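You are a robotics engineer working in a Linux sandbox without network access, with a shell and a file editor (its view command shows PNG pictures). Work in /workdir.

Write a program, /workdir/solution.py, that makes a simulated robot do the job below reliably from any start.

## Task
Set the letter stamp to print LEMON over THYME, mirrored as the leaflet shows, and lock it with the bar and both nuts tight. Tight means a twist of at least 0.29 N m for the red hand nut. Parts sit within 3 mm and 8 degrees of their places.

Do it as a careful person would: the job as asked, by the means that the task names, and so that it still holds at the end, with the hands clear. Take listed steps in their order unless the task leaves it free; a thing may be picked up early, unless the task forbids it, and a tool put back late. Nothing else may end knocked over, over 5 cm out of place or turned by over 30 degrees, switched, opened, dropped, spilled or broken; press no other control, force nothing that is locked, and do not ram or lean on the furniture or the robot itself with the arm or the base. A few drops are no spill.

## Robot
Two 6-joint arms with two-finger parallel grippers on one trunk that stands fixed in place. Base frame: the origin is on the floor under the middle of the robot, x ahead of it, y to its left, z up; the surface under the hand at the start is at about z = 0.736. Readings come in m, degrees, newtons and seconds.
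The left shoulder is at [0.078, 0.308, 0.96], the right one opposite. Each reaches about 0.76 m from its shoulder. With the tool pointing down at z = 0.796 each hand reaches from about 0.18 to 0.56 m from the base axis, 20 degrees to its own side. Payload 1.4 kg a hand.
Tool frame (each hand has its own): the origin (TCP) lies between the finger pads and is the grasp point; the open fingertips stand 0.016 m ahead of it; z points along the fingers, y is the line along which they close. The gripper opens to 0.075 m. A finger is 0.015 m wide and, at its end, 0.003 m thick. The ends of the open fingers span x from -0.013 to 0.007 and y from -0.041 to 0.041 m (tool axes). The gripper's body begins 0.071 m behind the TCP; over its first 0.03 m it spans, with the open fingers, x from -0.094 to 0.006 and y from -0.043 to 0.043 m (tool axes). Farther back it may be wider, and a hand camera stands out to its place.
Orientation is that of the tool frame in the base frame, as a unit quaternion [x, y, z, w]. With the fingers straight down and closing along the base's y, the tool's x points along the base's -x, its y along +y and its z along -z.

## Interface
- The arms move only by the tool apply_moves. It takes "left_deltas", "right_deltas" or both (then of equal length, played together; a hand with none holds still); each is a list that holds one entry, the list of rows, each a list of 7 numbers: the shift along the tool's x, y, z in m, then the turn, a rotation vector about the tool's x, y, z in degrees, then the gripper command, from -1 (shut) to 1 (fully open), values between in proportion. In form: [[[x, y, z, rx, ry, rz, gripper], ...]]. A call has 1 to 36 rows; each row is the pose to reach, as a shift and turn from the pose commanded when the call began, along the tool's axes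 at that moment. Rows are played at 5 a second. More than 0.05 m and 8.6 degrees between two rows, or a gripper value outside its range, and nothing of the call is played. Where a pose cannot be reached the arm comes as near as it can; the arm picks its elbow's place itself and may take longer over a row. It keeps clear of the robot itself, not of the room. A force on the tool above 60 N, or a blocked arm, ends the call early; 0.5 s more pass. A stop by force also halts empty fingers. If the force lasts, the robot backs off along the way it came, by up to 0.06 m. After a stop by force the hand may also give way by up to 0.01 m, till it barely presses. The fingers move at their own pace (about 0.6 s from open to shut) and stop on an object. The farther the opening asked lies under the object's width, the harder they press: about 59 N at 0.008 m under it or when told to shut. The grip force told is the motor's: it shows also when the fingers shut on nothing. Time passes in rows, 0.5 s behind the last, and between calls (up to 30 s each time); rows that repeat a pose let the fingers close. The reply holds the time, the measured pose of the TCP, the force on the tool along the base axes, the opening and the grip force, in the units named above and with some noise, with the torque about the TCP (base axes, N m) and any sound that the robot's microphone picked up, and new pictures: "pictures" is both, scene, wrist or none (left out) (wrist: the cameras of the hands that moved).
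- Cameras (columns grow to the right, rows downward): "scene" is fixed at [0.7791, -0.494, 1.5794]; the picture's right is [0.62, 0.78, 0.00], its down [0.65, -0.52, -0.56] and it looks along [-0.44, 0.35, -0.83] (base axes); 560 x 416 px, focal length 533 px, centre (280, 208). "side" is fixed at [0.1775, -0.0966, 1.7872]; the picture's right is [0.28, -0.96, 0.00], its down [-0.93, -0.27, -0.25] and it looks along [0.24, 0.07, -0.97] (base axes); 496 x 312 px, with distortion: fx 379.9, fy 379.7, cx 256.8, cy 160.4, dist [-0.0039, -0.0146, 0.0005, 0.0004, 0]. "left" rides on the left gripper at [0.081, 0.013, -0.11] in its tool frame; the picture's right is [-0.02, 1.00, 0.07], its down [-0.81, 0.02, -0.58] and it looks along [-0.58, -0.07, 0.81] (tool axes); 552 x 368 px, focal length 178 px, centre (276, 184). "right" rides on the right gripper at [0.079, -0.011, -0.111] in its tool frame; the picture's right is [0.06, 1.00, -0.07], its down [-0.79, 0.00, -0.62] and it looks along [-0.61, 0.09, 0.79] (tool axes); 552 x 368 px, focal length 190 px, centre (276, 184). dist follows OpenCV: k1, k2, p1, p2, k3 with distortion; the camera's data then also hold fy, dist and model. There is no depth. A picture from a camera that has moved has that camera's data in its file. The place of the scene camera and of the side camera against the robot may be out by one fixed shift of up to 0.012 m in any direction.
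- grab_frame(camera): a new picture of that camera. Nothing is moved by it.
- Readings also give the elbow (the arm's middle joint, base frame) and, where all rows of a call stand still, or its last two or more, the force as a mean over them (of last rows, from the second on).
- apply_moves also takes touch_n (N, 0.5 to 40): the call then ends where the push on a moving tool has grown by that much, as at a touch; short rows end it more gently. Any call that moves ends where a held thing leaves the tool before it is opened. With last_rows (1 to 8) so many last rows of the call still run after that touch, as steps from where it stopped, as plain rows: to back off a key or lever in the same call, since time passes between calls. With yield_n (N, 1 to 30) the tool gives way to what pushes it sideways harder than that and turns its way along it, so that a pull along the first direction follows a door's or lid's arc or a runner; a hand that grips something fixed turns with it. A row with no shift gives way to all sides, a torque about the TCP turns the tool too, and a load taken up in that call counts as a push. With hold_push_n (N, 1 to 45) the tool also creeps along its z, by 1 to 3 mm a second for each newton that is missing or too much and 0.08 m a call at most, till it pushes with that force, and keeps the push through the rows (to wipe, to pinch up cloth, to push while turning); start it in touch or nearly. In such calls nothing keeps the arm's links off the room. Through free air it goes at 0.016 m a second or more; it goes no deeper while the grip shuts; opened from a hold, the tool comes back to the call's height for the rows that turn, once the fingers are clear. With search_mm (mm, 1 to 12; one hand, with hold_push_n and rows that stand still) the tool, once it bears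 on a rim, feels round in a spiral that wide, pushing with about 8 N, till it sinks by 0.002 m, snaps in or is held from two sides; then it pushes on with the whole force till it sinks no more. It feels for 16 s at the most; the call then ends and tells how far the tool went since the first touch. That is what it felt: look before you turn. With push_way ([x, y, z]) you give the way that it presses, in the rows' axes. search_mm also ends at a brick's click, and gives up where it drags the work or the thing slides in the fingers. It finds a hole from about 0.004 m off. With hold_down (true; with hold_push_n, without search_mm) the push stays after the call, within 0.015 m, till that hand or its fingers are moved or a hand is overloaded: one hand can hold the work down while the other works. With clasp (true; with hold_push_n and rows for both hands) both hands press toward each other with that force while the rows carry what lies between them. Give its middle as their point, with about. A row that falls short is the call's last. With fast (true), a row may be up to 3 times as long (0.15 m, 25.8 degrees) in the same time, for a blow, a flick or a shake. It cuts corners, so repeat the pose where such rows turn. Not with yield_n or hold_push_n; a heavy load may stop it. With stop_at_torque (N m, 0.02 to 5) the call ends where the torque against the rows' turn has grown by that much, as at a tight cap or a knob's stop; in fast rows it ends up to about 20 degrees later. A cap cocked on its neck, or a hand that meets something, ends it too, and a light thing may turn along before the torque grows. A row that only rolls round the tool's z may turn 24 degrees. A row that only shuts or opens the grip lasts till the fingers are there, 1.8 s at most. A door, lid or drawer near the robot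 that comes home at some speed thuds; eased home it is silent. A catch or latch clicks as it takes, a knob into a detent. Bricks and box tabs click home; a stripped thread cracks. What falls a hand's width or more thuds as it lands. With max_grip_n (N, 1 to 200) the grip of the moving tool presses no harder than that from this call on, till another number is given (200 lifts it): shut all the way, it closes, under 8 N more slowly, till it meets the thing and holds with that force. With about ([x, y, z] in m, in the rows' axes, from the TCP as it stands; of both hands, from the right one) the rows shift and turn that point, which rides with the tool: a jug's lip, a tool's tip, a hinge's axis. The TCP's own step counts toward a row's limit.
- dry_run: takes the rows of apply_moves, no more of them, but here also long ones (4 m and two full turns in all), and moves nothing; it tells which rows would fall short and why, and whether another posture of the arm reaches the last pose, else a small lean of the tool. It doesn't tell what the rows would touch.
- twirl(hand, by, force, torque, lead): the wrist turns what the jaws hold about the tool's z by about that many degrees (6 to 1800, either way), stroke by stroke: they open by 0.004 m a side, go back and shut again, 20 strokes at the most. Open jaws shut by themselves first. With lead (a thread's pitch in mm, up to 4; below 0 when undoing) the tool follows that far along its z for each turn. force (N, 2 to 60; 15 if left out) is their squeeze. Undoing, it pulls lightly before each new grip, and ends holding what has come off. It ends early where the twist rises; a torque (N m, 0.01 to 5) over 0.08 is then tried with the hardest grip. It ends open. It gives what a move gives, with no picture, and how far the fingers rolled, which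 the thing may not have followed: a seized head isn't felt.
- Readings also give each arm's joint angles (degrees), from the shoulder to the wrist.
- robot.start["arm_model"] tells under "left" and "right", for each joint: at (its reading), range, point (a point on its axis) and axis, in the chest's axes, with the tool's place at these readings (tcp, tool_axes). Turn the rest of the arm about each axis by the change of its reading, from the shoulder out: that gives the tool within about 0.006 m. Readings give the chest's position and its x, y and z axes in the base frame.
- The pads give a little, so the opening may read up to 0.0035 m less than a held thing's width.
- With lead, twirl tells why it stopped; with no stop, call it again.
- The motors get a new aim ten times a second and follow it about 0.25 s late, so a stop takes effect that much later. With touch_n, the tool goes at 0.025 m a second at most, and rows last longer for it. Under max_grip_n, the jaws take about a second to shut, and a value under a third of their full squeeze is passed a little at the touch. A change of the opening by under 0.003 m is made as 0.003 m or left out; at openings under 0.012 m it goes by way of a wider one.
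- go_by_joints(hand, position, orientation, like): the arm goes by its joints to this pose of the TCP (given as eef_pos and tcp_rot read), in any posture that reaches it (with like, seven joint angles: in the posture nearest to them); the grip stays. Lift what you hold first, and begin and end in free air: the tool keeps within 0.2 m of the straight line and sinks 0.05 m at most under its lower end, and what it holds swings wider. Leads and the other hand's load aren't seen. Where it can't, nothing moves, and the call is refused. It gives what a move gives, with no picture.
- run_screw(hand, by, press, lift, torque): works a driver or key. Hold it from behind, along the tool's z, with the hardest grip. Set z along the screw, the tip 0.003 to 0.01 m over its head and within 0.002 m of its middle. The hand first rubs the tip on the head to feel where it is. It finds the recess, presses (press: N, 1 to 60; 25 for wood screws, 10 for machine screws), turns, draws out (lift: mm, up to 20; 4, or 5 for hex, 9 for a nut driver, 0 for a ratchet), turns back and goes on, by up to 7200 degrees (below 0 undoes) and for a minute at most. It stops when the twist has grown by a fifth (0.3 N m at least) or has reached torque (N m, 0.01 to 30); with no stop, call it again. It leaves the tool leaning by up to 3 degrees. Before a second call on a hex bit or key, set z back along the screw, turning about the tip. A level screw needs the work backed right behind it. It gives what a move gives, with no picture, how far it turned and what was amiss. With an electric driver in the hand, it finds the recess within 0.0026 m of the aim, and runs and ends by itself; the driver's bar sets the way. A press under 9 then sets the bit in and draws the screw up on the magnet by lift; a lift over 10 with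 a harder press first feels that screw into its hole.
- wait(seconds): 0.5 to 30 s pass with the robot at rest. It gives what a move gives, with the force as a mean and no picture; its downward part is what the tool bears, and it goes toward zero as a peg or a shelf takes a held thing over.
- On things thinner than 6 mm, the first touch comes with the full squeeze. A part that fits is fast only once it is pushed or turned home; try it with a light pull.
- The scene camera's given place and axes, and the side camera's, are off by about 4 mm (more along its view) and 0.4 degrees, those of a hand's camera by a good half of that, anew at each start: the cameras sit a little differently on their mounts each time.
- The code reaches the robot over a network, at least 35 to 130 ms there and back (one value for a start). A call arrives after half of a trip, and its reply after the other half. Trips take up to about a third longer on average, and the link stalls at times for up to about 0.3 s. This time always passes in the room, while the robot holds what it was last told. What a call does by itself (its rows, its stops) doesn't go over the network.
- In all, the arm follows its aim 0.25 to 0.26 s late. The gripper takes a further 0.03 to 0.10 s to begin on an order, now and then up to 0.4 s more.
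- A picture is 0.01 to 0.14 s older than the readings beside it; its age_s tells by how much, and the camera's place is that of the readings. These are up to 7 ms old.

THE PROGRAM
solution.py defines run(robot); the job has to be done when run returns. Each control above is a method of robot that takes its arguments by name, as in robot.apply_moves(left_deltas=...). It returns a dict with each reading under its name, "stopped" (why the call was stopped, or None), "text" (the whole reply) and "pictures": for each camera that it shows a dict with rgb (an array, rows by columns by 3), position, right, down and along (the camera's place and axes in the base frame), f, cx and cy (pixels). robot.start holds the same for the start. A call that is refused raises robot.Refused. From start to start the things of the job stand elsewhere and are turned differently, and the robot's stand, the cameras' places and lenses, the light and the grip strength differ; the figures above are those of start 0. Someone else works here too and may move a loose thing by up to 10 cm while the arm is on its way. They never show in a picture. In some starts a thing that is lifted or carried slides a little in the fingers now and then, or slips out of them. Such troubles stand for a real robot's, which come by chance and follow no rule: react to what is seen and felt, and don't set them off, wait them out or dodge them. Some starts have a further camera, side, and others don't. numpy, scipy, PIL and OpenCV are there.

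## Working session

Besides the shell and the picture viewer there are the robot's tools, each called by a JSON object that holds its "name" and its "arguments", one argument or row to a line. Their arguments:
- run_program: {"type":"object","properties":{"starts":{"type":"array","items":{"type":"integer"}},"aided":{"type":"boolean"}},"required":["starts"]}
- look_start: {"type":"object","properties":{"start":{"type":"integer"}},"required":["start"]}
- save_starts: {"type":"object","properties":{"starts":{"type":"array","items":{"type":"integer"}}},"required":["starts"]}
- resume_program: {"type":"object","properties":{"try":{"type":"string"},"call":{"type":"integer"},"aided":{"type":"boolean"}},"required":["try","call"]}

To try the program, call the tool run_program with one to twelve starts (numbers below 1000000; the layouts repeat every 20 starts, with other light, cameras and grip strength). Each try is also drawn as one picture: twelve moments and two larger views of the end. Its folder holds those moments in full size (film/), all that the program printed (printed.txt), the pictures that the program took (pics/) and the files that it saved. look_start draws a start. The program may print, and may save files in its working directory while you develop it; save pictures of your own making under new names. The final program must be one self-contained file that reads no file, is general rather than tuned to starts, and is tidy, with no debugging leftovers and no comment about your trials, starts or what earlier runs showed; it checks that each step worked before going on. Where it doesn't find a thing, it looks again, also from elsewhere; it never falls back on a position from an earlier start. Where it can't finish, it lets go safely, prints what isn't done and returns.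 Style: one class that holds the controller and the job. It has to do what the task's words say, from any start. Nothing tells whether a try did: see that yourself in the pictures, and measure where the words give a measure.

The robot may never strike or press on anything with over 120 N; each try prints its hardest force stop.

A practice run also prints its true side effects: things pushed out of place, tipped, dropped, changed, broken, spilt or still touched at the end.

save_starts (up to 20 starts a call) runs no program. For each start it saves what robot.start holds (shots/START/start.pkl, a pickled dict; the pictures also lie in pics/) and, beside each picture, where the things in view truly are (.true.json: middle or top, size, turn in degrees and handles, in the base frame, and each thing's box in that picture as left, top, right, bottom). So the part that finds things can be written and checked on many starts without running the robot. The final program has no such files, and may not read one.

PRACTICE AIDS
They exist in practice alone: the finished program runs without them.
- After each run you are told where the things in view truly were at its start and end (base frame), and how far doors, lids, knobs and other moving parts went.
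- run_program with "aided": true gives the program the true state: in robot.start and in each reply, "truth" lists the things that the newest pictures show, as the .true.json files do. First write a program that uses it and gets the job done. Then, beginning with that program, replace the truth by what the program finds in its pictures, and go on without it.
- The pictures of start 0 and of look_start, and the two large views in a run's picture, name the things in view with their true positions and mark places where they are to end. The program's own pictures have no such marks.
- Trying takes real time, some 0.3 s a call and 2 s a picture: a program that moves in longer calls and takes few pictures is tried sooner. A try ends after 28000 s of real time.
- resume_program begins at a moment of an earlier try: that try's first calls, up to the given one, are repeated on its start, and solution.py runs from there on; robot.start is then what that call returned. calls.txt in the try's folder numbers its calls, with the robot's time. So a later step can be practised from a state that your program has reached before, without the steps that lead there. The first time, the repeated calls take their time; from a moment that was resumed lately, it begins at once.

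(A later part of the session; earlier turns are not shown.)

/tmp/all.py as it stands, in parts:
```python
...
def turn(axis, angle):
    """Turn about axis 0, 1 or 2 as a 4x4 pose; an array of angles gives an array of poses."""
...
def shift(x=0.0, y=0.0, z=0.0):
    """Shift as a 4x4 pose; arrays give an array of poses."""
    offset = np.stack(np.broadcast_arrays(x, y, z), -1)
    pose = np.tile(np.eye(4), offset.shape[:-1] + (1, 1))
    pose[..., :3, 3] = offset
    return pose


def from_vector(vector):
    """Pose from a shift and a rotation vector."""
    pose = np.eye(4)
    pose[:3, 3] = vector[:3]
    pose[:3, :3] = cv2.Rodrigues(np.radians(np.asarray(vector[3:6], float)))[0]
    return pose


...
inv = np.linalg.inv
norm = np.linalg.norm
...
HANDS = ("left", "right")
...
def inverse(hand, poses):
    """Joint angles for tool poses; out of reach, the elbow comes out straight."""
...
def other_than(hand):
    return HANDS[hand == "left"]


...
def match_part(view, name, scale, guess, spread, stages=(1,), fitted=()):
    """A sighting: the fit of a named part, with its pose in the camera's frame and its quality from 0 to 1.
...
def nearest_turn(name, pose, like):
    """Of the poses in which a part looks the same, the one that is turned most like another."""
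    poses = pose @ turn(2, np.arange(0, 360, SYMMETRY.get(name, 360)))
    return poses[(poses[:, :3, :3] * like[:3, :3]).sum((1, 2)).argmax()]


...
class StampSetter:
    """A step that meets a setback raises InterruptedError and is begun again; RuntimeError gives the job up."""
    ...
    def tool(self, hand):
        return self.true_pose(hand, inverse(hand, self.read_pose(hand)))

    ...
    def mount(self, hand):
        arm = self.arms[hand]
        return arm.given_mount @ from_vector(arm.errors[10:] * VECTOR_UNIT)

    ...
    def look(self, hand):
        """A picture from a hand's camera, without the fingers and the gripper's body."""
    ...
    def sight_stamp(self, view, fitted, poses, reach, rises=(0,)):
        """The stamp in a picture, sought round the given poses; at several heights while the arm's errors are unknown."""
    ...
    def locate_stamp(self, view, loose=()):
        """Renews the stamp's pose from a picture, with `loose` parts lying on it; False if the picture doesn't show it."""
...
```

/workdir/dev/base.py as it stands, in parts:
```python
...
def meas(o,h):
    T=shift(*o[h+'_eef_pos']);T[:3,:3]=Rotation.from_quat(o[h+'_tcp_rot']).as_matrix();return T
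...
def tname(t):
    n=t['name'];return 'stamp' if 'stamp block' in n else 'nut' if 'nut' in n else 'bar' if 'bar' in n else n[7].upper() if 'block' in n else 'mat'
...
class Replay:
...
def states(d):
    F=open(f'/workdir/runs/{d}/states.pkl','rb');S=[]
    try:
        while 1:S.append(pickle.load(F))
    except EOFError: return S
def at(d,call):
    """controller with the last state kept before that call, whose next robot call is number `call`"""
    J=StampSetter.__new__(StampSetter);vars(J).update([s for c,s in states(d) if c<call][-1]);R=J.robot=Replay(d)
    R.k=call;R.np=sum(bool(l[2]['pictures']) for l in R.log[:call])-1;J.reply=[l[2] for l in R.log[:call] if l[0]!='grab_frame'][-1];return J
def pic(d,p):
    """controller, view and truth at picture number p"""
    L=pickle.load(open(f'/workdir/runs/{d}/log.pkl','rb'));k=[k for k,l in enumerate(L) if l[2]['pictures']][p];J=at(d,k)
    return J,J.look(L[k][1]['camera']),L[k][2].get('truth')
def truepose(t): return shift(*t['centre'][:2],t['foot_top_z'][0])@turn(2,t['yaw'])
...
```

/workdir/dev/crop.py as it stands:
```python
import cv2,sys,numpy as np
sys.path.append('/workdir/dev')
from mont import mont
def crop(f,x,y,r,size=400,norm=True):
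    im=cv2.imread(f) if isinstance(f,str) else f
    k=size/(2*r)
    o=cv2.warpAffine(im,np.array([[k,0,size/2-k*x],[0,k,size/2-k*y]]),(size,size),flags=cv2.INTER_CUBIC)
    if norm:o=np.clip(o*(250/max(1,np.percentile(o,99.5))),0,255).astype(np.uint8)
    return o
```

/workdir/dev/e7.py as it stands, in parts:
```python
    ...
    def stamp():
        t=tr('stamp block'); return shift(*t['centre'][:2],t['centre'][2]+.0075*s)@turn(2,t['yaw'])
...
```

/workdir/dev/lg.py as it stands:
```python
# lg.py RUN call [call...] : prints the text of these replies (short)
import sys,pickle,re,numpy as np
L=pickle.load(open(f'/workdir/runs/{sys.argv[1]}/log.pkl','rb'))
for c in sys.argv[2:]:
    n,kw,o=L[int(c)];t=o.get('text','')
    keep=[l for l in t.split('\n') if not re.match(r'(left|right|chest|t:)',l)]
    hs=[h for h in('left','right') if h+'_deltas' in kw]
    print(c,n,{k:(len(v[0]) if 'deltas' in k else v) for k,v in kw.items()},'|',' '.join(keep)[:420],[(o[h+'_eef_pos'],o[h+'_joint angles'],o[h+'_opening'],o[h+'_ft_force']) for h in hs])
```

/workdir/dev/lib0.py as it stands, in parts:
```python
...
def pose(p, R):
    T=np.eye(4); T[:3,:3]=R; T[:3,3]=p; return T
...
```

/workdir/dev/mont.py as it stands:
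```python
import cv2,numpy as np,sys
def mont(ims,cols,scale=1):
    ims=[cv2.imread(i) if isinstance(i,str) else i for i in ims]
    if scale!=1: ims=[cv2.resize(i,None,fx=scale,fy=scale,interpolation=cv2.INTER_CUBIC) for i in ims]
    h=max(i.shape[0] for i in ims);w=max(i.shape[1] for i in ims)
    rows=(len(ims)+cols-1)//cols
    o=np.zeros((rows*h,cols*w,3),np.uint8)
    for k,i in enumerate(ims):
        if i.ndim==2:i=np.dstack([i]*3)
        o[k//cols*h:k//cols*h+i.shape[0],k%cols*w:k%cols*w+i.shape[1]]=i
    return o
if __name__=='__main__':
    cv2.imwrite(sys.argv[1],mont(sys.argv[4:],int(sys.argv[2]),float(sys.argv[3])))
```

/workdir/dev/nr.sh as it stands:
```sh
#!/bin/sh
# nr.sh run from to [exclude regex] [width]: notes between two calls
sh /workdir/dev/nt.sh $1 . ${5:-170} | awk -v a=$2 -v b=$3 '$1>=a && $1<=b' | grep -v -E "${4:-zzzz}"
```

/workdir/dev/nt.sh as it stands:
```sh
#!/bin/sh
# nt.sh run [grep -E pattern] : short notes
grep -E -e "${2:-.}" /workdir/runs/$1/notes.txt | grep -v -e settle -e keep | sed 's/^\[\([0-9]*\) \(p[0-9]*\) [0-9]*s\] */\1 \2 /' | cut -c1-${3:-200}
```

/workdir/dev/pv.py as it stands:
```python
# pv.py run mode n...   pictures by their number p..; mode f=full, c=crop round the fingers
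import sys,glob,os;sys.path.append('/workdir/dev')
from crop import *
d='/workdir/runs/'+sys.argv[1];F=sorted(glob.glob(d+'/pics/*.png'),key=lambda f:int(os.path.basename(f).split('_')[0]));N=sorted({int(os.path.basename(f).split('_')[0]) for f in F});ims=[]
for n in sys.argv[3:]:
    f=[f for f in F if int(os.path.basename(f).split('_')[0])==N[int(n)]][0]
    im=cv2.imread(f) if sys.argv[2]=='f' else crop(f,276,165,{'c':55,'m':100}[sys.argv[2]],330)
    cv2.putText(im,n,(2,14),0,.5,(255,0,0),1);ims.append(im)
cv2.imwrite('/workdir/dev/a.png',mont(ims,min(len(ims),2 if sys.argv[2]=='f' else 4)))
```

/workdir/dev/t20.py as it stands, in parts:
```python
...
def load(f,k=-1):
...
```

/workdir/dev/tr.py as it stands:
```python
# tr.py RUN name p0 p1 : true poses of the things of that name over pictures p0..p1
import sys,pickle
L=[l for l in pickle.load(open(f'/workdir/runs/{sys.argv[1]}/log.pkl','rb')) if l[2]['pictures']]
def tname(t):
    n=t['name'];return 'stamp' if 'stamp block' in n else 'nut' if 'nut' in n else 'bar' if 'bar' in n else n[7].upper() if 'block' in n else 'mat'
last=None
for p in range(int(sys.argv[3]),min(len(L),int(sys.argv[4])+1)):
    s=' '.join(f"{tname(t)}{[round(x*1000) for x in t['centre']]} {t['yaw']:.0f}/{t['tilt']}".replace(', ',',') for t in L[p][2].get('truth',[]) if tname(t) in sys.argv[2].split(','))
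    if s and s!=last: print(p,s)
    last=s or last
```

```bash
cd /workdir && cat > dev/t64.py <<'E'
exec(open('/workdir/dev/base.py').read())
d=sys.argv[1];hand=sys.argv[2]
L=pickle.load(open(f'/workdir/runs/{d}/log.pkl','rb'))
K=[k for k,l in enumerate(L) if l[2]['pictures']]
QUIET=True
S0=states(d)
P=[p for p,k in enumerate(K) if L[k][1].get('camera')==hand and p>4]
print(len(P))
J1=at(d,70)
for p in P[::int(sys.argv[3])]:
    J,v,T=pic(d,p)
    k=K[p]
    o=[l[2] for l in L[:k] if l[0]!='grab_frame'][-1];J.reply=o
    t=[t for t in T if tname(t)=='stamp']
    if not t: continue
    t=t[0]
    if J.stamp is None:
        J1.reply=o;v.pose=J1.tool(hand)@J1.mount(hand);J=J1;J.stamp.pose=at(d,70).stamp.pose
    else: J.stamp.pose=nearest_turn('stamp',shift(0.005,0.017,0.003)@truepose(t),J.stamp.pose)
    if not J.locate_stamp(v): continue
    m=match_part(v,'stamp',J.scale,J.stamp.pose,[15,15,15,4,4,10],(2,1),J.fitted)
    if m.quality<0.6: continue
    S=nearest_turn('stamp',truepose(t),m.pose);S[2,3]-=0.0003
    cam=S@inv(m.pose)@v.pose;tool=cam@inv(J.mount(hand))
    q=inverse(hand,meas(o,hand))
    print(p,'q %.2f'%m.quality,'read',q.round(0),'true-read',(inverse(hand,tool)-q).round(1),'true-est',((tool-J.tool(hand))[:3,3]*1000).round(0))
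print(J.scale,J.arms[hand].errors)
E
python dev/t64.py 043_start217 left 1 | head -50
```

```text
54
5 q 0.72 read [  9.  -1. 112.  69.  90.   9.] true-read [-0.8  7.8 -6.4  3.3  1.6 -1.3] true-est [ 34. -10. -12.]
7 q 0.60 read [-12.  52.  55.  63.  90.  -0.] true-read [ 1.3  4.5 -8.4  8.4  0.8  0.6] true-est [ 10. -11.   1.]
8 q 0.65 read [-22.  55.  51.  55.  90.  -0.] true-read [  1.5   6.  -12.8  12.4   0.5   1.3] true-est [  7. -10.   7.]
9 q 0.79 read [-31.  54.  53.  54.  90.  -1.] true-read [ 3.5  4.9 -6.3  5.3  4.5  3.6] true-est [ 14.  -6. -12.]
10 q 0.75 read [-27.  57.  49.  45.  94. -70.] true-read [ 1.2  5.4 -9.4  9.2  1.4  0.4] true-est [  2. -18.  -4.]
11 q 0.76 read [-44.  64.  41.  35.  87.  95.] true-read [ 1.6  3.5 -5.2  6.6  1.7  0.8] true-est [ -3. -16.  -6.]
12 q 0.76 read [-44.  64.  41.  35.  87.  95.] true-read [ 1.7  3.5 -5.3  6.8  1.9  0.7] true-est [ -3. -16.  -5.]
13 q 0.80 read [-32.  62.  59.  -1.  96. -95.] true-read [ 1.4  4.5 -8.4  9.3  2.   0.4] true-est [ -1. -20.  -3.]
18 q 0.87 read [-19.  55.  53.  42.  85.  70.] true-read [  3.3  21.5 -39.2  26.6   6.9   4.7] true-est [ 39. -21. -16.]
19 q 0.78 read [-25.  53.  60.  39.  85.  92.] true-read [ 5.9  1.   1.9 -0.1  8.8  3.7] true-est [ 13.   6. -16.]
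20 q 0.73 read [-32.  63.  38.  48.  86.  93.] true-read [ 1.4  5.3 -9.5  9.5  2.1  0.3] true-est [ -1. -19.  -5.]
126 q 0.69 read [-34.  62.  41.  51.  87.  73.] true-read [  4.9  -6.5  22.4 -16.9  11.3  -1.2] true-est [ -5.  -6. -39.]
127 q 0.76 read [-26.  62.  43.  52.  96.  21.] true-read [ 0.7  3.8 -7.9  9.3 -0.2  0.2] true-est [ -0. -15.   3.]
128 q 0.67 read [-25.  67.  38.  51.  97.  21.] true-read [ 0.3  5.2 -9.7  9.7  0.4 -0.1] true-est [ -2. -22.  -2.]
129 q 0.65 read [-25.  68.  42.  47.  96.  21.] true-read [ 0.6  4.7 -8.9  9.8  0.4  0.2] true-est [ -2. -18.  -0.]
130 q 0.72 read [-25.  59.  42.  54.  96.  21.] true-read [ 0.6  5.  -8.4  8.3  0.9  0. ] true-est [  1. -21.  -5.]
156 q 0.78 read [-37.  51.  67.  27.  85.  92.] true-read [ 5.3 -1.9  8.2 -4.9  8.1 -0.3] true-est [  2.   6. -17.]
157 q 0.66 read [-44.  25. 108.  43.  89.  84.] true-read [ 2.8  2.5 -2.5  4.5  0.7  1.4] true-est [ 7. -4. -7.]
217 q 0.60 read [-18.  38.  85.  52.  89. -74.] true-read [ 0.7  4.  -7.1  8.2 -0.5 -1.2] true-est [  9. -13.  -1.]
221 q 0.70 read [-32.  63.  40.  72.  89.  -1.] true-read [  0.9   5.8 -10.1   9.4   0.9  -0.4] true-est [ -1. -16.  -3.]
222 q 0.70 read [-32.  70.  27.  78.  89.   0.] true-read [ 0.3  5.2 -9.   8.9  0.9 -0.8] true-est [ -7. -18.  -4.]
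223 q 0.71 read [-31.  62.  42.  71.  89.  -0.] true-read [  1.1   7.9 -13.9  11.6   1.5   0.2] true-est [  1. -16.  -4.]
224 q 0.71 read [-31.  78.  17.  83.  89.   0.] true-read [ 0.4  2.6 -3.4  5.9  1.7 -0.4] true-est [ -9. -19.  -5.]
225 q 0.70 read [-30.  62.  42.  72.  89.  -0.] true-read [  1.1   7.5 -12.9  10.9   1.4   0.5] true-est [  2. -16.  -5.]
226 q 0.71 read [-31.  78.  17.  82.  89.   0.] true-read [ 0.4  2.5 -3.3  5.8  1.6 -0.1] true-est [ -8. -18.  -5.]
227 q 0.70 read [-31.  63.  39.  73.  90.  -0.] true-read [  0.9   7.3 -12.5  10.8   1.7  -0.5] true-est [ -2. -18.  -5.]
228 q 0.70 read [-31.  77.  18.  82.  89.   0.] true-read [ 0.5  3.1 -4.4  6.5  1.9 -1. ] true-est [ -9. -19.  -5.]
229 q 0.71 read [-30.  62.  41.  72.  89.   0.] true-read [  0.9   6.4 -11.   10.    1.5  -0.5] true-est [ -1. -17.  -4.]
230 q 0.72 read [-31.  75.  23.  82.  89.   1.] true-read [ 0.5  5.4 -8.9  8.8  2.1 -0.6] true-est [ -8. -19.  -5.]
231 q 0.62 read [-18.  38.  86.  52.  89. -74.] true-read [ 1.5  4.4 -6.4  7.   1.2  0.3] true-est [  9. -12.  -5.]
232 q 0.61 read [-18.  38.  87.  51.  89. -75.] true-read [ 1.7  4.2 -6.2  6.9  1.3  0.2] true-est [ 10. -11.  -5.]
249 q 0.63 read [-38.  43.  65.  49.  89.   1.] true-read [ 2.1  4.5 -6.9  7.8  1.6  0.6] true-est [  6. -12.  -5.]
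253 q 0.61 read [-41.  58.  43.  65.  89.  17.] true-read [  1.6   6.2 -10.9  10.    1.1   0.3] true-est [  2. -13.  -4.]
1.033325284972787 [ 2.61  0.66 -1.09  5.08  0.9  -0.48  0.8   1.08 -1.66 -0.45  0.05 -0.02 -1.42 -0.1   0.1   0.08]
```

```bash
cd /workdir && python dev/pv.py 043_start217 f 204 235 236 240 && grep -E '^\[(76[89]|77[0-2]|89[0-9]) ' runs/043_start217/notes.txt | cut -c1-220; python dev/lg.py 043_start217 771 772 892 894 896 897 898
```

```text
[768 p203 1288s]   settle [-0.35 -0.84 -1.1] dq [-0.12 0.1 2.5 -2.6 -0.41 -0.7] res [-0.09 0.08 0.08 0.03 -0.07 0.11] trim [0.1 0.34 -0.96 0.3 0.1 0.19]
[769 p204 1288s]   stamp [0.46 0.46 0.46] 1 [-0.12 0.46 1.9 0.79 -0.26 0.05]
[770 p204 1292s]   settle [-1.6 -1.2 0.85] dq [-0.27 1.6 3 -4 -0.57 -0.06] res [-0.06 -0.44 0.63 -0.02 -0.13 0.17] trim [0.09 0.36 -0.92 0.3 0.09 0.2]
[771 p204 1293s]   settle [-0.27 -0.64 0.86] dq [-0.06 -0.44 0.63 -0.02 -0.13 0.17] res [-0.01 -0.01 -0.18 0.34 0.1 0.12] trim [0.08 0.23 -0.6 0.3 0.08 0.2]
[772 p204 1294s]   grip 49 49.39 55.6 [0.57 0 -1]
[893 p234 1480s]   stamp [0 0.46 0.46] 1 [-5.6 10.8 2 0.2 0.06 0.93]
[894 p234 1484s]   settle [-0.03 -0.79 0.09] dq [0.06 -0.73 3.8 -2.5 -0.41 -1.5] res [-0.08 -0.13 0.23 -0.04 -0.04 -0.18] trim [0.02 0.22 -0.48 0.13 0.07 0.1]
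[895 p235 1484s]   stamp [0.43 0.44 0.44] 1 [1.8 0.51 3.3 0.28 -0.38 0.36]
[896 p235 1488s]   settle [0.53 0.8 -0.27] dq [-0.05 0.59 4.2 -4.9 -0.48 -0.46] res [0.02 0.34 -0.59 0.27 -0.07 -0.1] trim [0.01 0.18 -0.37 0.12 0.06 0.08]
[897 p235 1489s]   grip 0 49.39 43.3 [-0.79 0 0.48]
[899 p235 1491s] SETBACK the grip missed
771 apply_moves {'right_deltas': 3, 'fast': True} |  [([0.4771, -0.0264, 0.8051], [33.2, 59.8, 0.0, 53.6, 60.0, 77.8, -53.5], 0.065, [5.1, 3.1, -2.1])]
772 apply_moves {'right_deltas': 2, 'fast': True} |  [([0.4776, -0.0263, 0.806], [33.2, 59.7, 0.0, 53.5, 60.1, 77.9, -53.5], 0.049, [-0.4, 0.0, -1.2])]
892 apply_moves {'right_deltas': 6, 'fast': True} |  [([0.489, -0.0292, 0.8416], [32.5, 60.9, 0.0, 43.2, 68.1, 79.3, -49.6], 0.075, [-11.2, -4.9, -1.4])]
894 apply_moves {'right_deltas': 3, 'fast': True} |  [([0.4855, -0.0295, 0.8309], [32.6, 60.4, 0.0, 46.7, 65.8, 79.0, -51.0], 0.065, [12.3, 7.5, -1.6])]
896 apply_moves {'right_deltas': 4, 'fast': True} |  [([0.4845, -0.0297, 0.8076], [32.6, 60.6, 0.0, 51.6, 60.6, 78.5, -51.5], 0.065, [-0.6, -0.6, 2.8])]
897 apply_moves {'right_deltas': 2, 'fast': True} |  [([0.4949, -0.0229, 0.8219], [32.5, 59.4, 0.0, 50.7, 59.4, 78.3, -51.7], 0.0, [1.3, 1.0, 16.5])]
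898 apply_moves {'right_deltas': 1, 'fast': True} |  [([0.4956, -0.0209, 0.8248], [32.6, 59.3, 0.0, 50.4, 59.4, 77.9, -51.6], 0.0, [-2.4, -0.8, 3.1])]
```

View /workdir/dev/a.png

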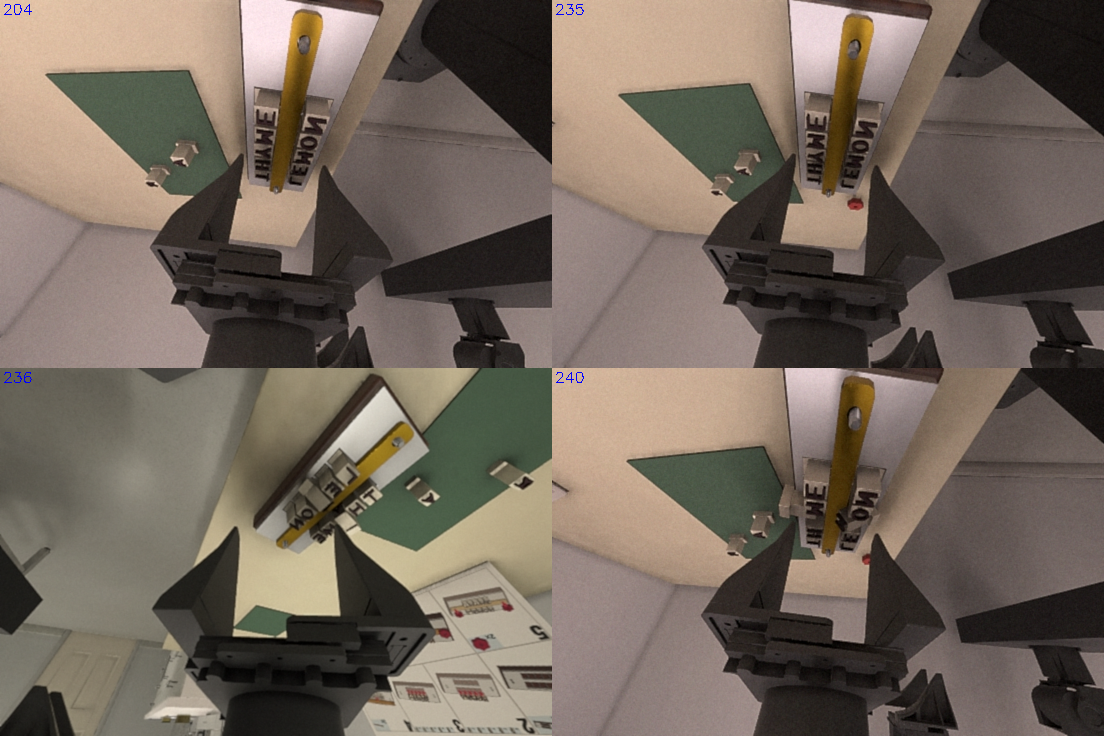

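```bash
cd /workdir && cat > dev/t65.py <<'E'
# gathers free stamp sightings with truth for whole runs -> dev/cal/RUN.pkl
exec(open('/workdir/dev/base.py').read())
QUIET=True
os.makedirs('/workdir/dev/cal',exist_ok=True)
for d in sys.argv[1:]:
    R=Replay(d);L=R.log;S=states(d);out=[]
    K=[k for k,l in enumerate(L) if l[2]['pictures']]
    first=[s for c,s in S if s['stamp'] is not None and s['ground'] is not None]
    if not first: continue
    for hand in HANDS:
        P=[p for p,k in enumerate(K) if L[k][1].get('camera')==hand and any(tname(t)=='stamp' for t in L[k][2].get('truth',[]))]
        P=[p for p in P if p<35]+[p for p in P if p>=35][::max(1,len(P)//40)]
        for p in P:
            k=K[p];J=StampSetter.__new__(StampSetter);s=[s for c,s in S if c<k][-1];vars(J).update(pickle.loads(pickle.dumps(s if s['ground'] is not None else first[0])))
            J.robot=R;R.k=k;R.np=p-1;J.reply=[l[2] for l in L[:k] if l[0]!='grab_frame'][-1]
            v=J.look(hand);t=[t for t in L[k][2]['truth'] if tname(t)=='stamp'][0]
            if t['tilt'] or norm(np.array(t['centre'][:2])-J.stamp.pose[:2,3])>0.045: continue
            f=J.sight_stamp(v,J.fitted,J.stamp.pose@turn(2,[-5,0,5]),0.03)
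            if not f or f[0].quality<0.5: continue
            m=match_part(v,'stamp',J.scale,f[0].pose,[15,15,15,4,4,10],(2,1),J.fitted)
            out.append(dict(p=p,hand=hand,joints=v.joints,local=m.local,firmness=m.firmness,scale=m.scale,quality=m.quality,seen=m.seen,t=t))
    pickle.dump(out,open(f'/workdir/dev/cal/{d}.pkl','wb'));print(d,len(out),flush=True)
E
nohup python dev/t65.py $(ls runs | grep -E '^04[23]') > dev/t65.out 2>&1 &
sh dev/nr.sh 043_start107 540 1010 'stamp \[|touch|load |confirm|near|at \(' 170 | awk '{ if ($3=="tap") {n++; if (n%3) next}; print}' | head -50; python dev/tr.py 043_start107 mat 0 400 | awk 'NR<3 || NR%12==0' | head -14
```

```text
546 p148 grip 15.5 16.07 56.9 [0.94 0 0.99]
551 p150 SETBACK the place was not free
555 p151 SETBACK the place was not free
560 p152 SETBACK the place was not free
576 p154 plan bar left cost 17.97 take 1.83 grip 11 slack 0 tilt 44.86 [0.38 0.2]
587 p157 grip 15.5 16.07 56.9 [0.74 0 1.8]
602 p160 plan bar left cost 8.23 take 0.59 grip 37 slack 0 tilt 44.77 [0.54 -0.07]
614 p163 grip 15.5 16.07 57.2 [0.34 0 0.99]
615 p163 DROPPED bar
616 p163 restated None [0.24 0.14 0.06 -0.04 0.1 0.02]
620 p165 plan bar left cost 8.21 take 0.57 grip 37 slack 0 tilt 43.98 [0.54 -0.07]
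632 p168 grip 15.5 16.07 56.9 [2.2 0 1.4]
636 p170 SETBACK the place was not free
650 p172 plan bar right cost 8.64 take 1.57 grip 8 slack 0 tilt 19.93 [0.52 -0.27]
665 p175 grip 15.5 16.07 57 [-0.97 0 0.59]
679 p178 plan bar right cost 1.56 take 1.3 grip 59 slack 0 tilt 13.73 direct
690 p181 grip 15.5 16.07 56.7 [1.2 0 1.5]
713 p189 miss [2.7 2.9]
715 p190 lower 12.6 [3.9 -1.9 25.6 -1 8.5 -0.08] [-5 -3.4 8.9] true [7.0, -2.1, 25.2] yaw -180 tilt 7[(-89.0, 0)][]
715 p190 SETBACK the bar did not go down
728 p192 plan bar right cost 1.69 take 1.3 grip 59 slack 0 tilt 13.95 direct
739 p195 grip 15.5 16.07 56.9 [0.48 0 -0.11]
754 p200 tap [-1.4 0] -0.93 [6 -4.7 31.4] true [7.9, -4.1, 31.2] yaw -180 tilt 12[(-89.0, 0)][]
775 p206 tap [-0.56 1.1] -1.03 [3.4 -0.8 30.9] true [5.0, -1.1, 31.2] yaw -180 tilt 12[(-89.0, 0)][]
783 p209 miss [-0.31 -2.5]
785 p210 lower -3.92 [1.5 1.1 12.7 0.48 8.8 -0.11] [10 9.4 -4.2] true [1.0, -0.0, 11.2] yaw -180 tilt 8[(-89.0, 0)][]
788 p211 lower 1.12 [-0.43 1.8 -3.5 0.83 -0.31 -0.12] [-8.1 -7.2 4.5] true [0.0, 0.0, 3.2] yaw -180 tilt 2[(-89.0, 0)][]
806 p212 bar end 1.91
806 p212 FITTED [bar 0 0 32] true [0.0, 0.0, 0.2] yaw -180 tilt 0
809 p213 plan nut right cost 5.54 take 0.13 grip 24 slack 0 tilt 20.99 [0.42 0.1]
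821 p216 grip 24.3 25 57.2 [-0.89 0 -0.61]
834 p219 plan nut left cost 1.23 take 0 grip 15 slack 0 tilt 0.63 direct
849 p222 grip 24.3 25 56.7 [0.75 0 0.72]
870 p229 tap [-0.59 0.54] 0.37 [-1.1 -2.3 7.6] true [-0.6, -2.5, 8.8] yaw 143 tilt 1[(-88.0, 0)][]
887 p235 tap [-1.6 -0.28] 1.33 [0.91 -1.7 7.1] true [-0.6, -0.5, 6.8] yaw 142 tilt 0[(-88.0, 0)][]
906 p241 tap [-0.98 -1.9] -0.24 [1.5 2.2 9.9] true [4.4, 1.7, 9.8] yaw 144 tilt 1[(-89.0, 0)][]
924 p247 tap [1.1 -2.3] -0.06 [-1.1 1.6 9.6] true [0.5, 2.7, 8.8] yaw 144 tilt 0[(-89.0, 0)][]
942 p253 tap [2.8 -0.62] -0.07 [-2.2 1.3 9.4] true [-1.5, 3.8, 8.8] yaw 144 tilt 0[(-89.0, 0)][]
958 p259 tap [2.4 2.1] -0.34 [-4.3 -0.87 9.4] true [-3.6, 1.8, 8.8] yaw 144 tilt 0[(-89.0, 0)][]
977 p265 tap [-0.16 3.5] -0.03 [-0.3 -1.2 9.2] true [0.5, 2.7, 9.8] yaw 144 tilt 1[(-89.0, 0)][]
999 p272 miss [0.11 0.47]
1001 p273 started true [0.4, -0.3, 6.8] yaw 114 tilt 0[(-89.0, 0)][]
1007 p274 red [2 2 2.1 2.1 2.1 2.1] 1
1007 p274 FITTED [nut 72 0 40] true [0.4, -0.3, 6.8] yaw 114 tilt 0
1008 p275 red [2 2 2 2.1 2.1 2.1] 1
0 mat[540,185,732] -93/0
3 mat[415,-293,732] -58/0
30 mat[415,-293,732] -58/0
87 mat[540,185,732] -93/0
117 mat[415,-293,732] -58/0
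153 mat[540,185,732] -93/0
294 mat[540,185,732] -93/0
```

```bash
cd /workdir && sh dev/nr.sh 043_start107 850 1000 'stamp \[|touch|load |confirm|near|at \(' 100 | sed 's/ yaw.*//; s/ p[0-9]* tap//'; grep -E '^\[(87[0-9]|88[0-7]) ' runs/043_start107/notes.txt | grep -E 'settle|touch' | cut -c1-200; grep ' tap ' runs/043_start104/notes.txt | sed -n '8,30p' | sed 's/ yaw.*//; s/ p[0-9]* .*tap//'
```

```text
864 [0 0] -0.86 [-1.8 1.5 7] true [-0.6, 0.8, 6.8]
870 [-0.59 0.54] 0.37 [-1.1 -2.3 7.6] true [-0.6, -2.5, 8.8]
875 [0.1 -1.1] -1.78 [0 0.94 6.1] true [0.4, -0.5, 6.8]
880 [0.84 1.1] -1.13 [-0.51 -0.78 5.7] true [0.4, -0.5, 6.8]
887 [-1.6 -0.28] 1.33 [0.91 -1.7 7.1] true [-0.6, -0.5, 6.8]
892 [1.5 -0.96] 4.11 [-1.3 0.27 10] true [-1.6, 1.8, 8.8]
899 [-0.51 1.9] -1.37 [-0.88 -1.8 9.7] true [1.4, 1.7, 9.8]
906 [-0.98 -1.9] -0.24 [1.5 2.2 9.9] true [4.4, 1.7, 9.8]
913 [2.1 0.78] -0.63 [-3.9 -0.56 9.5] true [-1.6, 1.8, 8.8]
918 [-2.2 0.92] -0.1 [1.6 -3.2 9.7] true [3.4, -1.3, 8.8]
924 [1.1 -2.3] -0.06 [-1.1 1.6 9.6] true [0.5, 2.7, 8.8]
931 [0.79 2.5] 0.16 [-3.2 -1.9 9.7] true [-1.6, 0.8, 8.8]
937 [-2.4 -1.4] -0.48 [2 -1.3 9.3] true [2.4, -0.3, 8.8]
942 [2.8 -0.62] -0.07 [-2.2 1.3 9.4] true [-1.5, 3.8, 8.8]
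947 [-1.7 2.4] 0.33 [0.87 -0.6 9.7] true [1.4, 1.7, 9.8]
953 [-0.4 -3.1] 0.23 [0.35 1.8 9.8] true [1.4, 1.7, 8.8]
958 [2.4 2.1] -0.34 [-4.3 -0.87 9.4] true [-3.6, 1.8, 8.8]
963 [-3.3 0.13] -0.2 [2.7 -1.2 9.4] true [3.4, -0.3, 9.8]
970 [2.4 -2.4] -0.33 [-2.6 1.5 9.1] true [-2.6, 1.8, 8.8]
977 [-0.16 3.5] -0.03 [-0.3 -1.2 9.2] true [0.5, 2.7, 9.8]
991 [0 0] -0.69 [-0.4 -1.3 7.2] true [-1.6, -1.2, 9.8]
998 [-0.59 0.54] -2.68 [-0.92 -1.5 5.2] true [0.4, -0.3, 6.8]
999 p272 miss [0.11 0.47]
[873 p230 1279s]   settle [0.03 -0.82 -0.16] dq [-0.27 1.6 -2.5 0.67 -0.04 0.03] res [-0.07 -0.28 0.54 -0.5 -0.04 -0.24] trim [0.01 -0.06 -0.19 0.09 0.09 0.01]
[874 p230 1280s]   touch -1.78 pressed 4.22 [10.3 -4.5 7.7]
[878 p232 1284s]   settle [-0.33 0.23 0.33] dq [-0 -0.69 1.9 -1.4 0.2 -0.01] res [-0.08 0.2 -0.44 0.41 -0.18 0.17] trim [-0 -0.14 0.09 -0.01 0.09 -0.01]
[879 p232 1286s]   touch -1.13 pressed 4.87 [-7.6 6 6.7]
[883 p234 1289s]   settle [0.31 -0.53 -2.8] dq [0.21 0.71 -0.6 0.49 -0.03 -0.24] res [0.04 0.5 -0.35 -0.1 0.17 -0.06] trim [-0.01 -0.08 -0.13 0.07 0.07 0]
[884 p234 1290s]   settle [-2.2 1.6 -0.51] dq [0.04 0.5 -0.35 -0.1 0.17 -0.06] res [-0.01 -0.46 1.1 -0.17 -0.06 -0.1] trim [-0.01 0.07 -0.31 0.05 0.09 -0]
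[885 p234 1292s]   settle [-0.4 0.43 0.52] dq [-0.01 -0.46 1.1 -0.17 -0.06 -0.1] res [0.02 0.49 -1 0.88 0.02 0.03] trim [-0.01 -0.07 0.04 0.02 0.08 -0.01]
[886 p234 1293s]   touch 1.33 pressed 7.33 [-5.5 2.5 8.7]
[866 [-1.6 -0.28] 0.43 [-0.25 5.7 8.7] true [1.1, 4.3, 9.0]
[873 [1.5 -0.96] -0.05 [-4 5.2 8.5] true [-4.0, 3.4, 9.0]
[880 [-0.51 1.9] 0.17 [-0.79 1.9 8.6] true [1.0, 1.3, 9.0]
[887 [-0.98 -1.9] 0.47 [-1.6 7.5 9.1] true [0.1, 5.3, 9.0]
[894 [2.1 0.78] -0.21 [-3.6 4.2 8.7] true [-4.0, 2.4, 9.0]
[901 [-2.2 0.92] 0 [1.5 4.4 8.8] true [2.0, 2.3, 9.0]
[908 [1.1 -2.3] -0.41 [-3.1 8.4 8.5] true [-2.9, 6.4, 9.0]
[915 [0.79 2.5] -0.11 [-1.8 2.6 8.4] true [-2.0, 1.4, 9.0]
[922 [-2.4 -1.4] -0.24 [-0.1 6.3 8.4] true [1.1, 4.3, 9.0]
[929 [2.8 -0.62] 0.39 [-4.5 5.3 8.7] true [-4.0, 3.4, 9.0]
[936 [-1.7 2.4] -0.22 [0.01 2.7 8.4] true [1.0, 1.3, 9.0]
[943 [-0.4 -3.1] 0.2 [-3.6 9.9 8.7] true [-1.9, 8.4, 9.0]
[950 [2.4 2.1] -0.19 [-3.2 3.1 8.4] true [-3.0, 1.4, 9.0]
[957 [-3.3 0.13] -0.08 [0.61 5.7 8.4] true [2.1, 4.3, 9.0]
[964 [2.4 -2.4] -0.09 [-5.1 8.2 8.4] true [-3.9, 6.4, 9.0]
[971 [-0.16 3.5] -0.02 [-0.69 1.8 8.3] true [1.0, 1.3, 9.0]
[985 [0 0] -0.36 [-3.1 6 8] true [-0.9, 5.3, 9.0]
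[992 [-0.59 0.54] 0.23 [-0.59 7.3 8.3] true [0.1, 6.3, 9.0]
[999 [0.1 -1.1] -0 [-2.7 6.4 8.3] true [-0.9, 5.3, 9.0]
[1006 [0.84 1.1] 0.09 [-2.7 4.5 8.3] true [-2.0, 3.4, 9.0]
[1013 [-1.6 -0.28] -0.02 [0.24 7 8.3] true [2.1, 6.3, 9.0]
[1020 [1.5 -0.96] -0.02 [-4.4 6.5 8.3] true [-2.9, 5.4, 9.0]
[1027 [-0.51 1.9] -0.09 [-1 4.6 8.2] true [2.1, 4.3, 9.0]
```

```bash
cd /workdir; cat dev/t65.out; python dev/lg.py 043_start104 862 863 864 865; grep -E '^\[(86[0-9]|87[0-2]) ' runs/043_start104/notes.txt | grep -E 'settle|touch' | cut -c1-200
```

```text
Traceback (most recent call last):
  File "/workdir/dev/t65.py", line 14, in <module>
    k=K[p];J=StampSetter.__new__(StampSetter);s=[s for c,s in S if c<k][-1];vars(J).update(pickle.loads(pickle.dumps(s if s['ground'] is not None else first[0])))
                                                ~~~~~~~~~~~~~~~~~~~~~~~^^^^
IndexError: list index out of range
862 apply_moves {'right_deltas': 3, 'fast': True} |  [([0.3726, -0.1803, 0.8076], [19.4, 32.6, 0.0, 103.3, 43.5, 87.4, 2.4], 0.0264, [3.3, 0.6, 0.0])]
863 apply_moves {'right_deltas': 3, 'fast': True} |  [([0.3728, -0.1798, 0.8084], [19.4, 32.5, 0.0, 103.3, 43.5, 87.4, 2.5], 0.0264, [1.9, -0.5, -4.0])]
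864 apply_moves {'right_deltas': 3, 'fast': True} |  [([0.3736, -0.1802, 0.8093], [19.3, 32.4, 0.0, 103.2, 43.5, 87.4, 2.3], 0.0264, [-1.9, -0.6, -3.4])]
865 apply_moves {'right_deltas': 5, 'fast': True} |  [([0.3713, -0.1806, 0.8023], [19.4, 33.1, 0.0, 103.9, 42.4, 87.4, 1.9], 0.0264, [0.7, -0.5, 11.4])]
[862 p217 1329s]   settle [3.3 1.3 0.51] dq [0.27 0.12 0.48 -1.4 -0.05 0.02] res [0.02 -0.29 0.12 -0.87 -0.01 0.01] trim [-0.2 -0.22 -0.02 -0.4 0.14 0.09]
[863 p217 1330s]   settle [3.1 0.84 -0.29] dq [0.02 -0.29 0.12 -0.87 -0.01 0.01] res [-0.05 -0.16 0.15 -0.91 -0.03 -0.07] trim [-0.2 -0.31 0.04 -0.4 0.14 0.09]
[864 p217 1331s]   settle [2.3 1.2 -1.2] dq [-0.05 -0.16 0.15 -0.91 -0.03 -0.07] res [0.04 0.02 0.13 -0.85 -0.07 -0.09] trim [-0.21 -0.36 0.12 -0.4 0.14 0.08]
[865 p217 1333s]   touch 0.43 pressed 6.43 [0.7 -0.5 11.4]
[869 p219 1337s]   settle [4.3 0.76 -0.11] dq [-0.51 0.36 0.1 -1.3 -0.15 0.28] res [-0.13 0 -0.19 -0.77 -0.02 0.07] trim [-0.2 -0.35 0.18 -0.4 0.13 0.07]
[870 p219 1338s]   settle [2.1 0.57 -0.66] dq [-0.13 0 -0.19 -0.77 -0.02 0.07] res [-0.01 -0.03 0.1 -0.66 0.03 0.07] trim [-0.22 -0.35 0.09 -0.4 0.13 0.08]
[871 p219 1339s]   settle [2.5 2.7 -0.71] dq [-0.01 -0.03 0.1 -0.66 0.03 0.07] res [0.18 0.13 -0.17 -0.61 -0.19 0.16] trim [-0.22 -0.36 0.14 -0.4 0.13 0.09]
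[872 p219 1341s]   touch -0.05 pressed 5.95 [5 1.9 12.9]
```

```bash
cd /workdir && sed -i "s/if L\[k\]\[1\].get('camera')==hand and any/if p>4 and L[k][1].get('camera')==hand and any/" dev/t65.py && (nohup python dev/t65.py $(ls runs | grep -E '^04[23]') > dev/t65.out 2>&1 &) ; sh dev/nr.sh 043_start106 1024 1110 'load |confirm|near|at \(' 150 | head -40; python dev/tr.py 043_start106 stamp,nut 255 300 | head -20
```

```text
1025 p243 stamp [0.54 0.54 0.54] 0.98 [-0.57 -1.7 2 -0.19 0.35 0.42]
1025 p243 red [2.2 2.2 2.2 2.3 2.3 2.3] 1
1025 p243 FITTED [nut -72 0 40] true [0.7, -0.8, 6.4] yaw 62 tilt 0
1026 p244 stamp [0.42 0.42 0.42] 1 [-8.6 -1.3 -2.2 -0.09 0.29 0.33]
1026 p244 red [1.2 1.9 2.5 2.7 2.7 2.7] 1
1028 p245 stamp [0.46 0.47 0.47] 1 [8.1 1.7 2.1 -0.64 0.73 -0.28]
1032 p246 stamp [0.59 0.59] 0.87 [3.6 -0.41 2 -0.36 -0.88 -0.35]
1037 p246 touch 3.9 pressed 2.9 [-6.1 5.4 10.2]
1038 p246 touch 3.84 pressed 7.84 [-3.9 1.9 16.6]
1042 p247 stamp [0.62 0.62] 0.78 [3.9 -3.2 2.3 -0.74 -1.1 1.2]
1045 p247 SETBACK the grip missed the nut
1048 p248 stamp [0.09 0.5 0.5] 1 [24.8 13.4 1.7 -0.32 -0.18 -2.5]
1048 p248 red [2.7 2.7 2.7 2.8 2.8 2.9] 1
1052 p249 stamp [0.57 0.57] 1 [-4.8 -2.3 0.38 -1.5 0.24 0.14]
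1056 p250 stamp [0.6 0.6] 0.88 [2.9 0.37 2.6 -0.69 -0.7 -0.29]
1061 p250 touch 3.36 pressed 2.36 [5.1 -4.9 15]
1062 p250 touch 3.82 pressed 7.82 [-5.1 4.9 16.5]
1066 p251 stamp [0.61 0.61] 0.76 [0.71 -0.23 2.7 -0.93 -0.87 -0.09]
1069 p251 SETBACK the grip missed the nut
1072 p252 stamp [0.08 0.48 0.48] 1 [21.6 14.6 2.5 -0.29 -0.05 -3.1]
1072 p252 red [2.7 2.8 2.8 2.8 2.9 2.9] 1
1076 p253 stamp [0.51 0.51 0.51] 1 [-5.1 -1.4 0.51 -1.1 0.7 0.2]
1080 p254 stamp [0.58 0.58] 0.76 [3.2 0.7 2.5 -0.6 -0.92 -0.31]
1085 p254 touch -36.59 pressed -37.59 [2.1 -1.7 -3.1]
1086 p254 touch -40.33 pressed -36.33 [5.4 -4.4 -2.6]
1087 p254 touch -41.28 pressed -32.28 [2.9 -3.8 0.5]
1088 p254 touch -43.82 pressed -29.82 [0.2 0.1 3.3]
1092 p255 stamp [0.54] 0.23 [1.9 9 -2.2 -0.29 0.24 4.1]
1095 p255 SETBACK the grip missed the nut
1097 p255 berth 4.88 work [2.1] [0.41 -0.08] -80 from [0.45 -0.11] -79.69 right 18 []
1103 p257 stamp [0 0.57] 0.93 [25.3 54.2 0.79 -0.48 0.19 -21.5]
1103 p257 SETBACK the stamp was not in its place
1103 p257 berth 5.57 work [2.1] [0.39 -0.08] -90 from [0.51 -0.12] -101.22 right 19 []
1105 p258 SETBACK the place was not free
1105 p258 berth 6.29 work [0.07] [0.39 -0.14] 100 from [0.51 -0.12] -101.22 right 18 []
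1109 p260 stamp [0.54 0.55 0.55] 0.99 [2.5 1.3 -0.44 -1 -0.14 -0.52]
255 stamp[474,-137,764] 91/0 nut[474,-61,794] -29/0 nut[475,-212,787] 52/0
256 stamp[518,-123,764] 79/0 nut[533,-49,794] -2/0 nut[503,-196,787] 40/0
262 stamp[412,-141,764] -79/0 nut[427,-215,794] -159/0 nut[398,-67,787] -118/0
266 stamp[412,-141,764] -79/0 nut[426,-215,794] -159/0 nut[398,-67,787] -118/0
267 stamp[411,-140,764] -81/0 nut[423,-214,794] 21/0 nut[399,-65,787] -119/0
268 stamp[412,-140,764] -81/0 nut[424,-214,793] -159/0 nut[400,-65,787] -119/0
269 stamp[411,-140,764] -81/0 nut[423,-214,793] 22/0 nut[400,-66,787] -120/0
270 stamp[412,-140,764] -81/0 nut[424,-214,792] -157/0 nut[400,-65,787] -119/0
271 stamp[412,-141,764] -82/0 nut[422,-215,792] 25/0 nut[401,-67,787] -120/0
272 stamp[412,-141,764] -81/0 nut[423,-215,791] -153/0 nut[401,-67,787] -120/0
273 stamp[412,-139,764] -82/0 nut[423,-213,791] 28/0 nut[401,-64,787] -120/0
274 stamp[413,-142,764] -83/0 nut[422,-216,790] -150/0 nut[403,-67,787] -121/0
275 stamp[413,-139,764] -82/0 nut[423,-214,790] 31/0 nut[403,-65,787] -121/0
276 stamp[414,-139,764] -83/0 nut[424,-214,789] -148/0 nut[404,-65,787] -121/0
277 stamp[414,-140,764] -83/0 nut[422,-215,789] 33/0 nut[405,-66,787] -122/0
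278 stamp[413,-140,764] -83/0 nut[422,-215,788] -146/0 nut[405,-66,787] -122/0
279 stamp[415,-139,764] -83/0 nut[424,-213,788] 35/0 nut[406,-64,787] -121/0
280 stamp[415,-140,764] -84/0 nut[424,-215,787] -144/0 nut[407,-66,787] -122/0
281 stamp[418,-141,764] -88/0 nut[420,-216,787] 153/0 nut[415,-66,787] -126/0
282 stamp[419,-142,764] -90/0 nut[419,-217,787] 143/0 nut[418,-67,787] -128/0
```

```bash
cd /workdir; cat dev/t65.out; python dev/tr.py 043_start106 stamp 240 257; python dev/lg.py 043_start106 1029 1030 1031 1039 1040 1041 1043 1044 1045 | cut -c1-220; sh dev/nt.sh 043_start106 'errors|calib|berth' 200 | sed -n '3,5p;$p'; python dev/pv.py 043_start106 f 246 247 248 255
```

```text
042_start105 84
042_start109 76
042_start111 77
042_start114 63
240 stamp[422,-62,764] 101/0
242 stamp[421,-62,764] 101/0
247 stamp[419,-66,764] 103/0
248 stamp[435,-87,764] 100/0
252 stamp[451,-104,764] 97/0
255 stamp[474,-137,764] 91/0
256 stamp[518,-123,764] 79/0
1029 apply_moves {'right_deltas': 8, 'fast': True} |  [([0.3627, -0.1519, 0.8251], [14.5, 27.6, 0.0, 109.4, 41.6, 78.0, 49.9], 0.0, [7.0, 2.0, -1.7])]
1030 apply_moves {'right_deltas': 10, 'fast': True} |  [([0.3771, -0.1474, 0.768], [14.4, 37.4, 0.0, 109.3, 31.3, 77.6, 50.2], 0.0, [-6.2, -0.8, 3.2])]
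1031 apply_moves {'left_deltas': 14, 'fast': True} |  [([0.4093, 0.0064, 0.8269], [39.7, 54.0, 0.0, 60.0, 61.6, 89.0, 0.5], 0.0, [2.1, -1.1, 1.1])]
1039 apply_moves {'left_deltas': 4, 'fast': True} |  [([0.4102, 0.0023, 0.8274], [40.0, 55.1, 0.0, 58.0, 62.6, 89.3, 0.9], 0.0, [-1.9, 2.6, -3.2])]
1040 apply_moves {'left_deltas': 1, 'fast': True} |  [([0.4157, 0.0025, 0.8215], [40.0, 55.1, 0.0, 59.3, 60.1, 90.5, 0.9], 0.0, [9.1, -6.9, -1.0])]
1041 apply_moves {'left_deltas': 2, 'fast': True} |  [([0.4206, 0.0003, 0.8233], [40.1, 55.1, 0.0, 58.7, 59.6, 91.2, 0.9], 0.0421, [4.8, -3.3, -0.1])]
1043 apply_moves {'left_deltas': 11, 'fast': True} |  [([0.4089, 0.0004, 0.8315], [35.0, 43.9, 0.0, 78.2, 53.3, 89.4, 84.5], 0.0421, [6.5, -5.7, -1.9])]
1044 apply_moves {'left_deltas': 4, 'fast': True} |  [([0.4116, -0.0064, 0.8207], [34.9, 45.3, 0.0, 78.7, 50.6, 87.8, 85.6], 0.0421, [-1.7, 4.3, 20.7])]
1045 apply_moves {'left_deltas': 2, 'fast': True} |  [([0.4169, -0.0096, 0.8224], [34.8, 45.2, 0.0, 78.7, 49.1, 87.8, 85.4], 0.0, [-6.0, 4.1, 3.7])]
65 p34 calib 88 744.81 104.28
65 p34 errors [-1 0.01 -0.32 2.3 -2.7 0.88 -0.25 -0.12 -0.54 0.11 -1.8 -1.3 1.8 -0.03 -0.08 0] [-1.3 -0.52 0.73 2.3 -3.5 -3.3 1.1 -1.5 -0.27 0.08 -1.3 0.1 -1.2 -0.01 0.27 0.19]
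65 p34 berth 19.9 work [12.4] [0.41 -0.08] -70 from [0.53 -0.03] 7.4 right 44 [bar M]
1105 p258 berth 6.29 work [0.07] [0.39 -0.14] 100 from [0.51 -0.12] -101.22 right 18 []
```

View /workdir/dev/a.png

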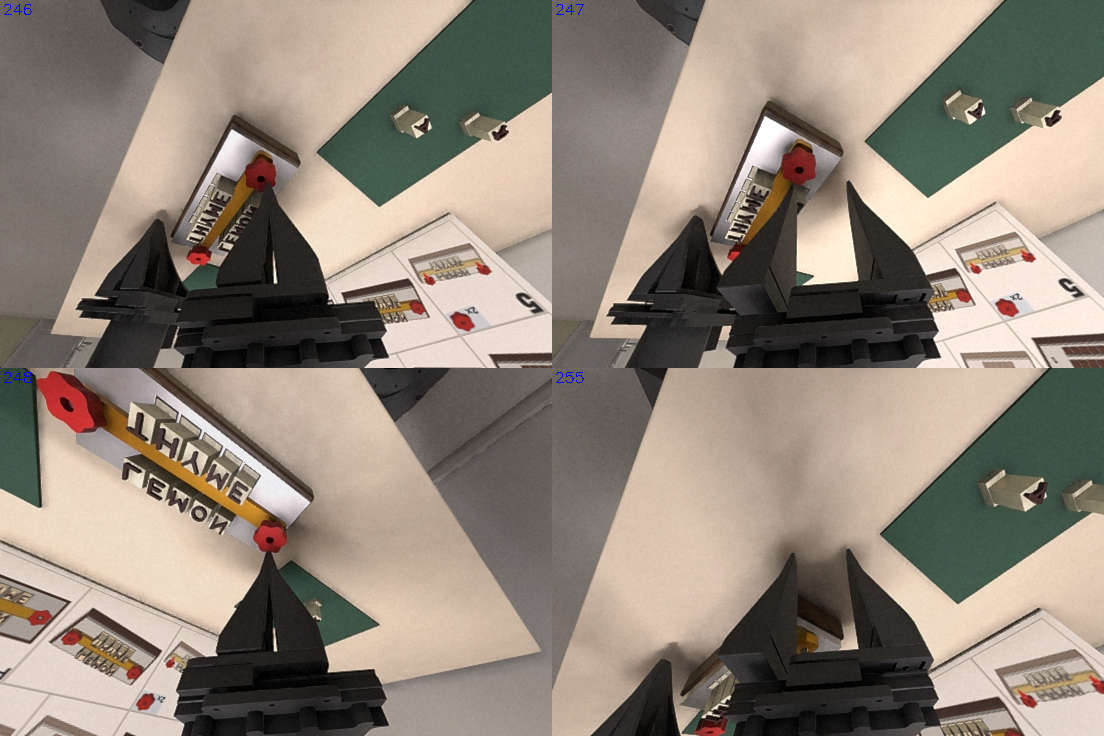

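```bash
cd /workdir && cat > dev/t66.py <<'E'
# joint offset (read - aim as summed up from the rows) before and after the other hand's stops
exec(open('/workdir/dev/base.py').read())
for d in sorted(glob.glob('/workdir/runs/043*')):
    L=pickle.load(open(d+'/log.pkl','rb'))
    stops=[(k,'left' if 'left_deltas' in l[1] else 'right') for k,l in enumerate(L) if l[2].get('stopped')]
    if not stops: continue
    k0,h0=stops[0];h=other_than(h0);aim=meas(L[0][2],h);E=[]
    for k,(n,kw,o) in enumerate(L):
        if h+'_deltas' in kw:
            if o['stopped']: break
            aim=aim@from_vector(kw[h+'_deltas'][0][-1]);E.append([k,*(inverse(h,meas(o,h))-inverse(h,aim))])
        elif n=='go_by_joints' and kw['hand']==h:
            aim=shift(*kw['position']);aim[:3,:3]=Rotation.from_quat(kw['orientation']).as_matrix()
    E=np.array(E);a,b=E[E[:,0]<k0][-40:],E[E[:,0]>k0][:40]
    print(d[-3:],h,'stops',sum(s[1]==h0 for s in stops),'n',len(b),'change',np.median(b[:,1:],0)-np.median(a[:,1:],0))
E
python dev/t66.py
```

```text
100 left stops 1 n 33 change [ 0.04  0.42 -0.11  0.09  0.46  0.29]
101 left stops 1 n 16 change [-0.01  0.03  0.52 -1.25 -0.34  0.3 ]
102 left stops 2 n 40 change [ 0.07  0.5  -0.65 -0.08  0.64 -0.07]
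103 right stops 1 n 40 change [-0.04 -0.04  0.39  0.29  0.44  0.76]
104 right stops 1 n 40 change [ 0.24  0.15  0.2   0.98 -0.52 -0.57]
106 left stops 3 n 40 change [-0.   -0.73  1.92 -3.59 -2.22 -0.11]
107 right stops 2 n 40 change [-0.27  0.2  -0.35  0.44 -0.15  0.04]
113 left stops 1 n 40 change [ 0.05  0.07  0.35 -0.05 -0.06  0.54]
211 left stops 1 n 40 change [ 0.    0.05  0.29 -0.21 -0.02  0.38]
214 right stops 1 n 16 change [-0.18 -0.17 -0.11  0.39  0.56 -0.88]
216 left stops 1 n 40 change [-0.09  0.45 -0.01 -0.29 -0.17  0.17]
```

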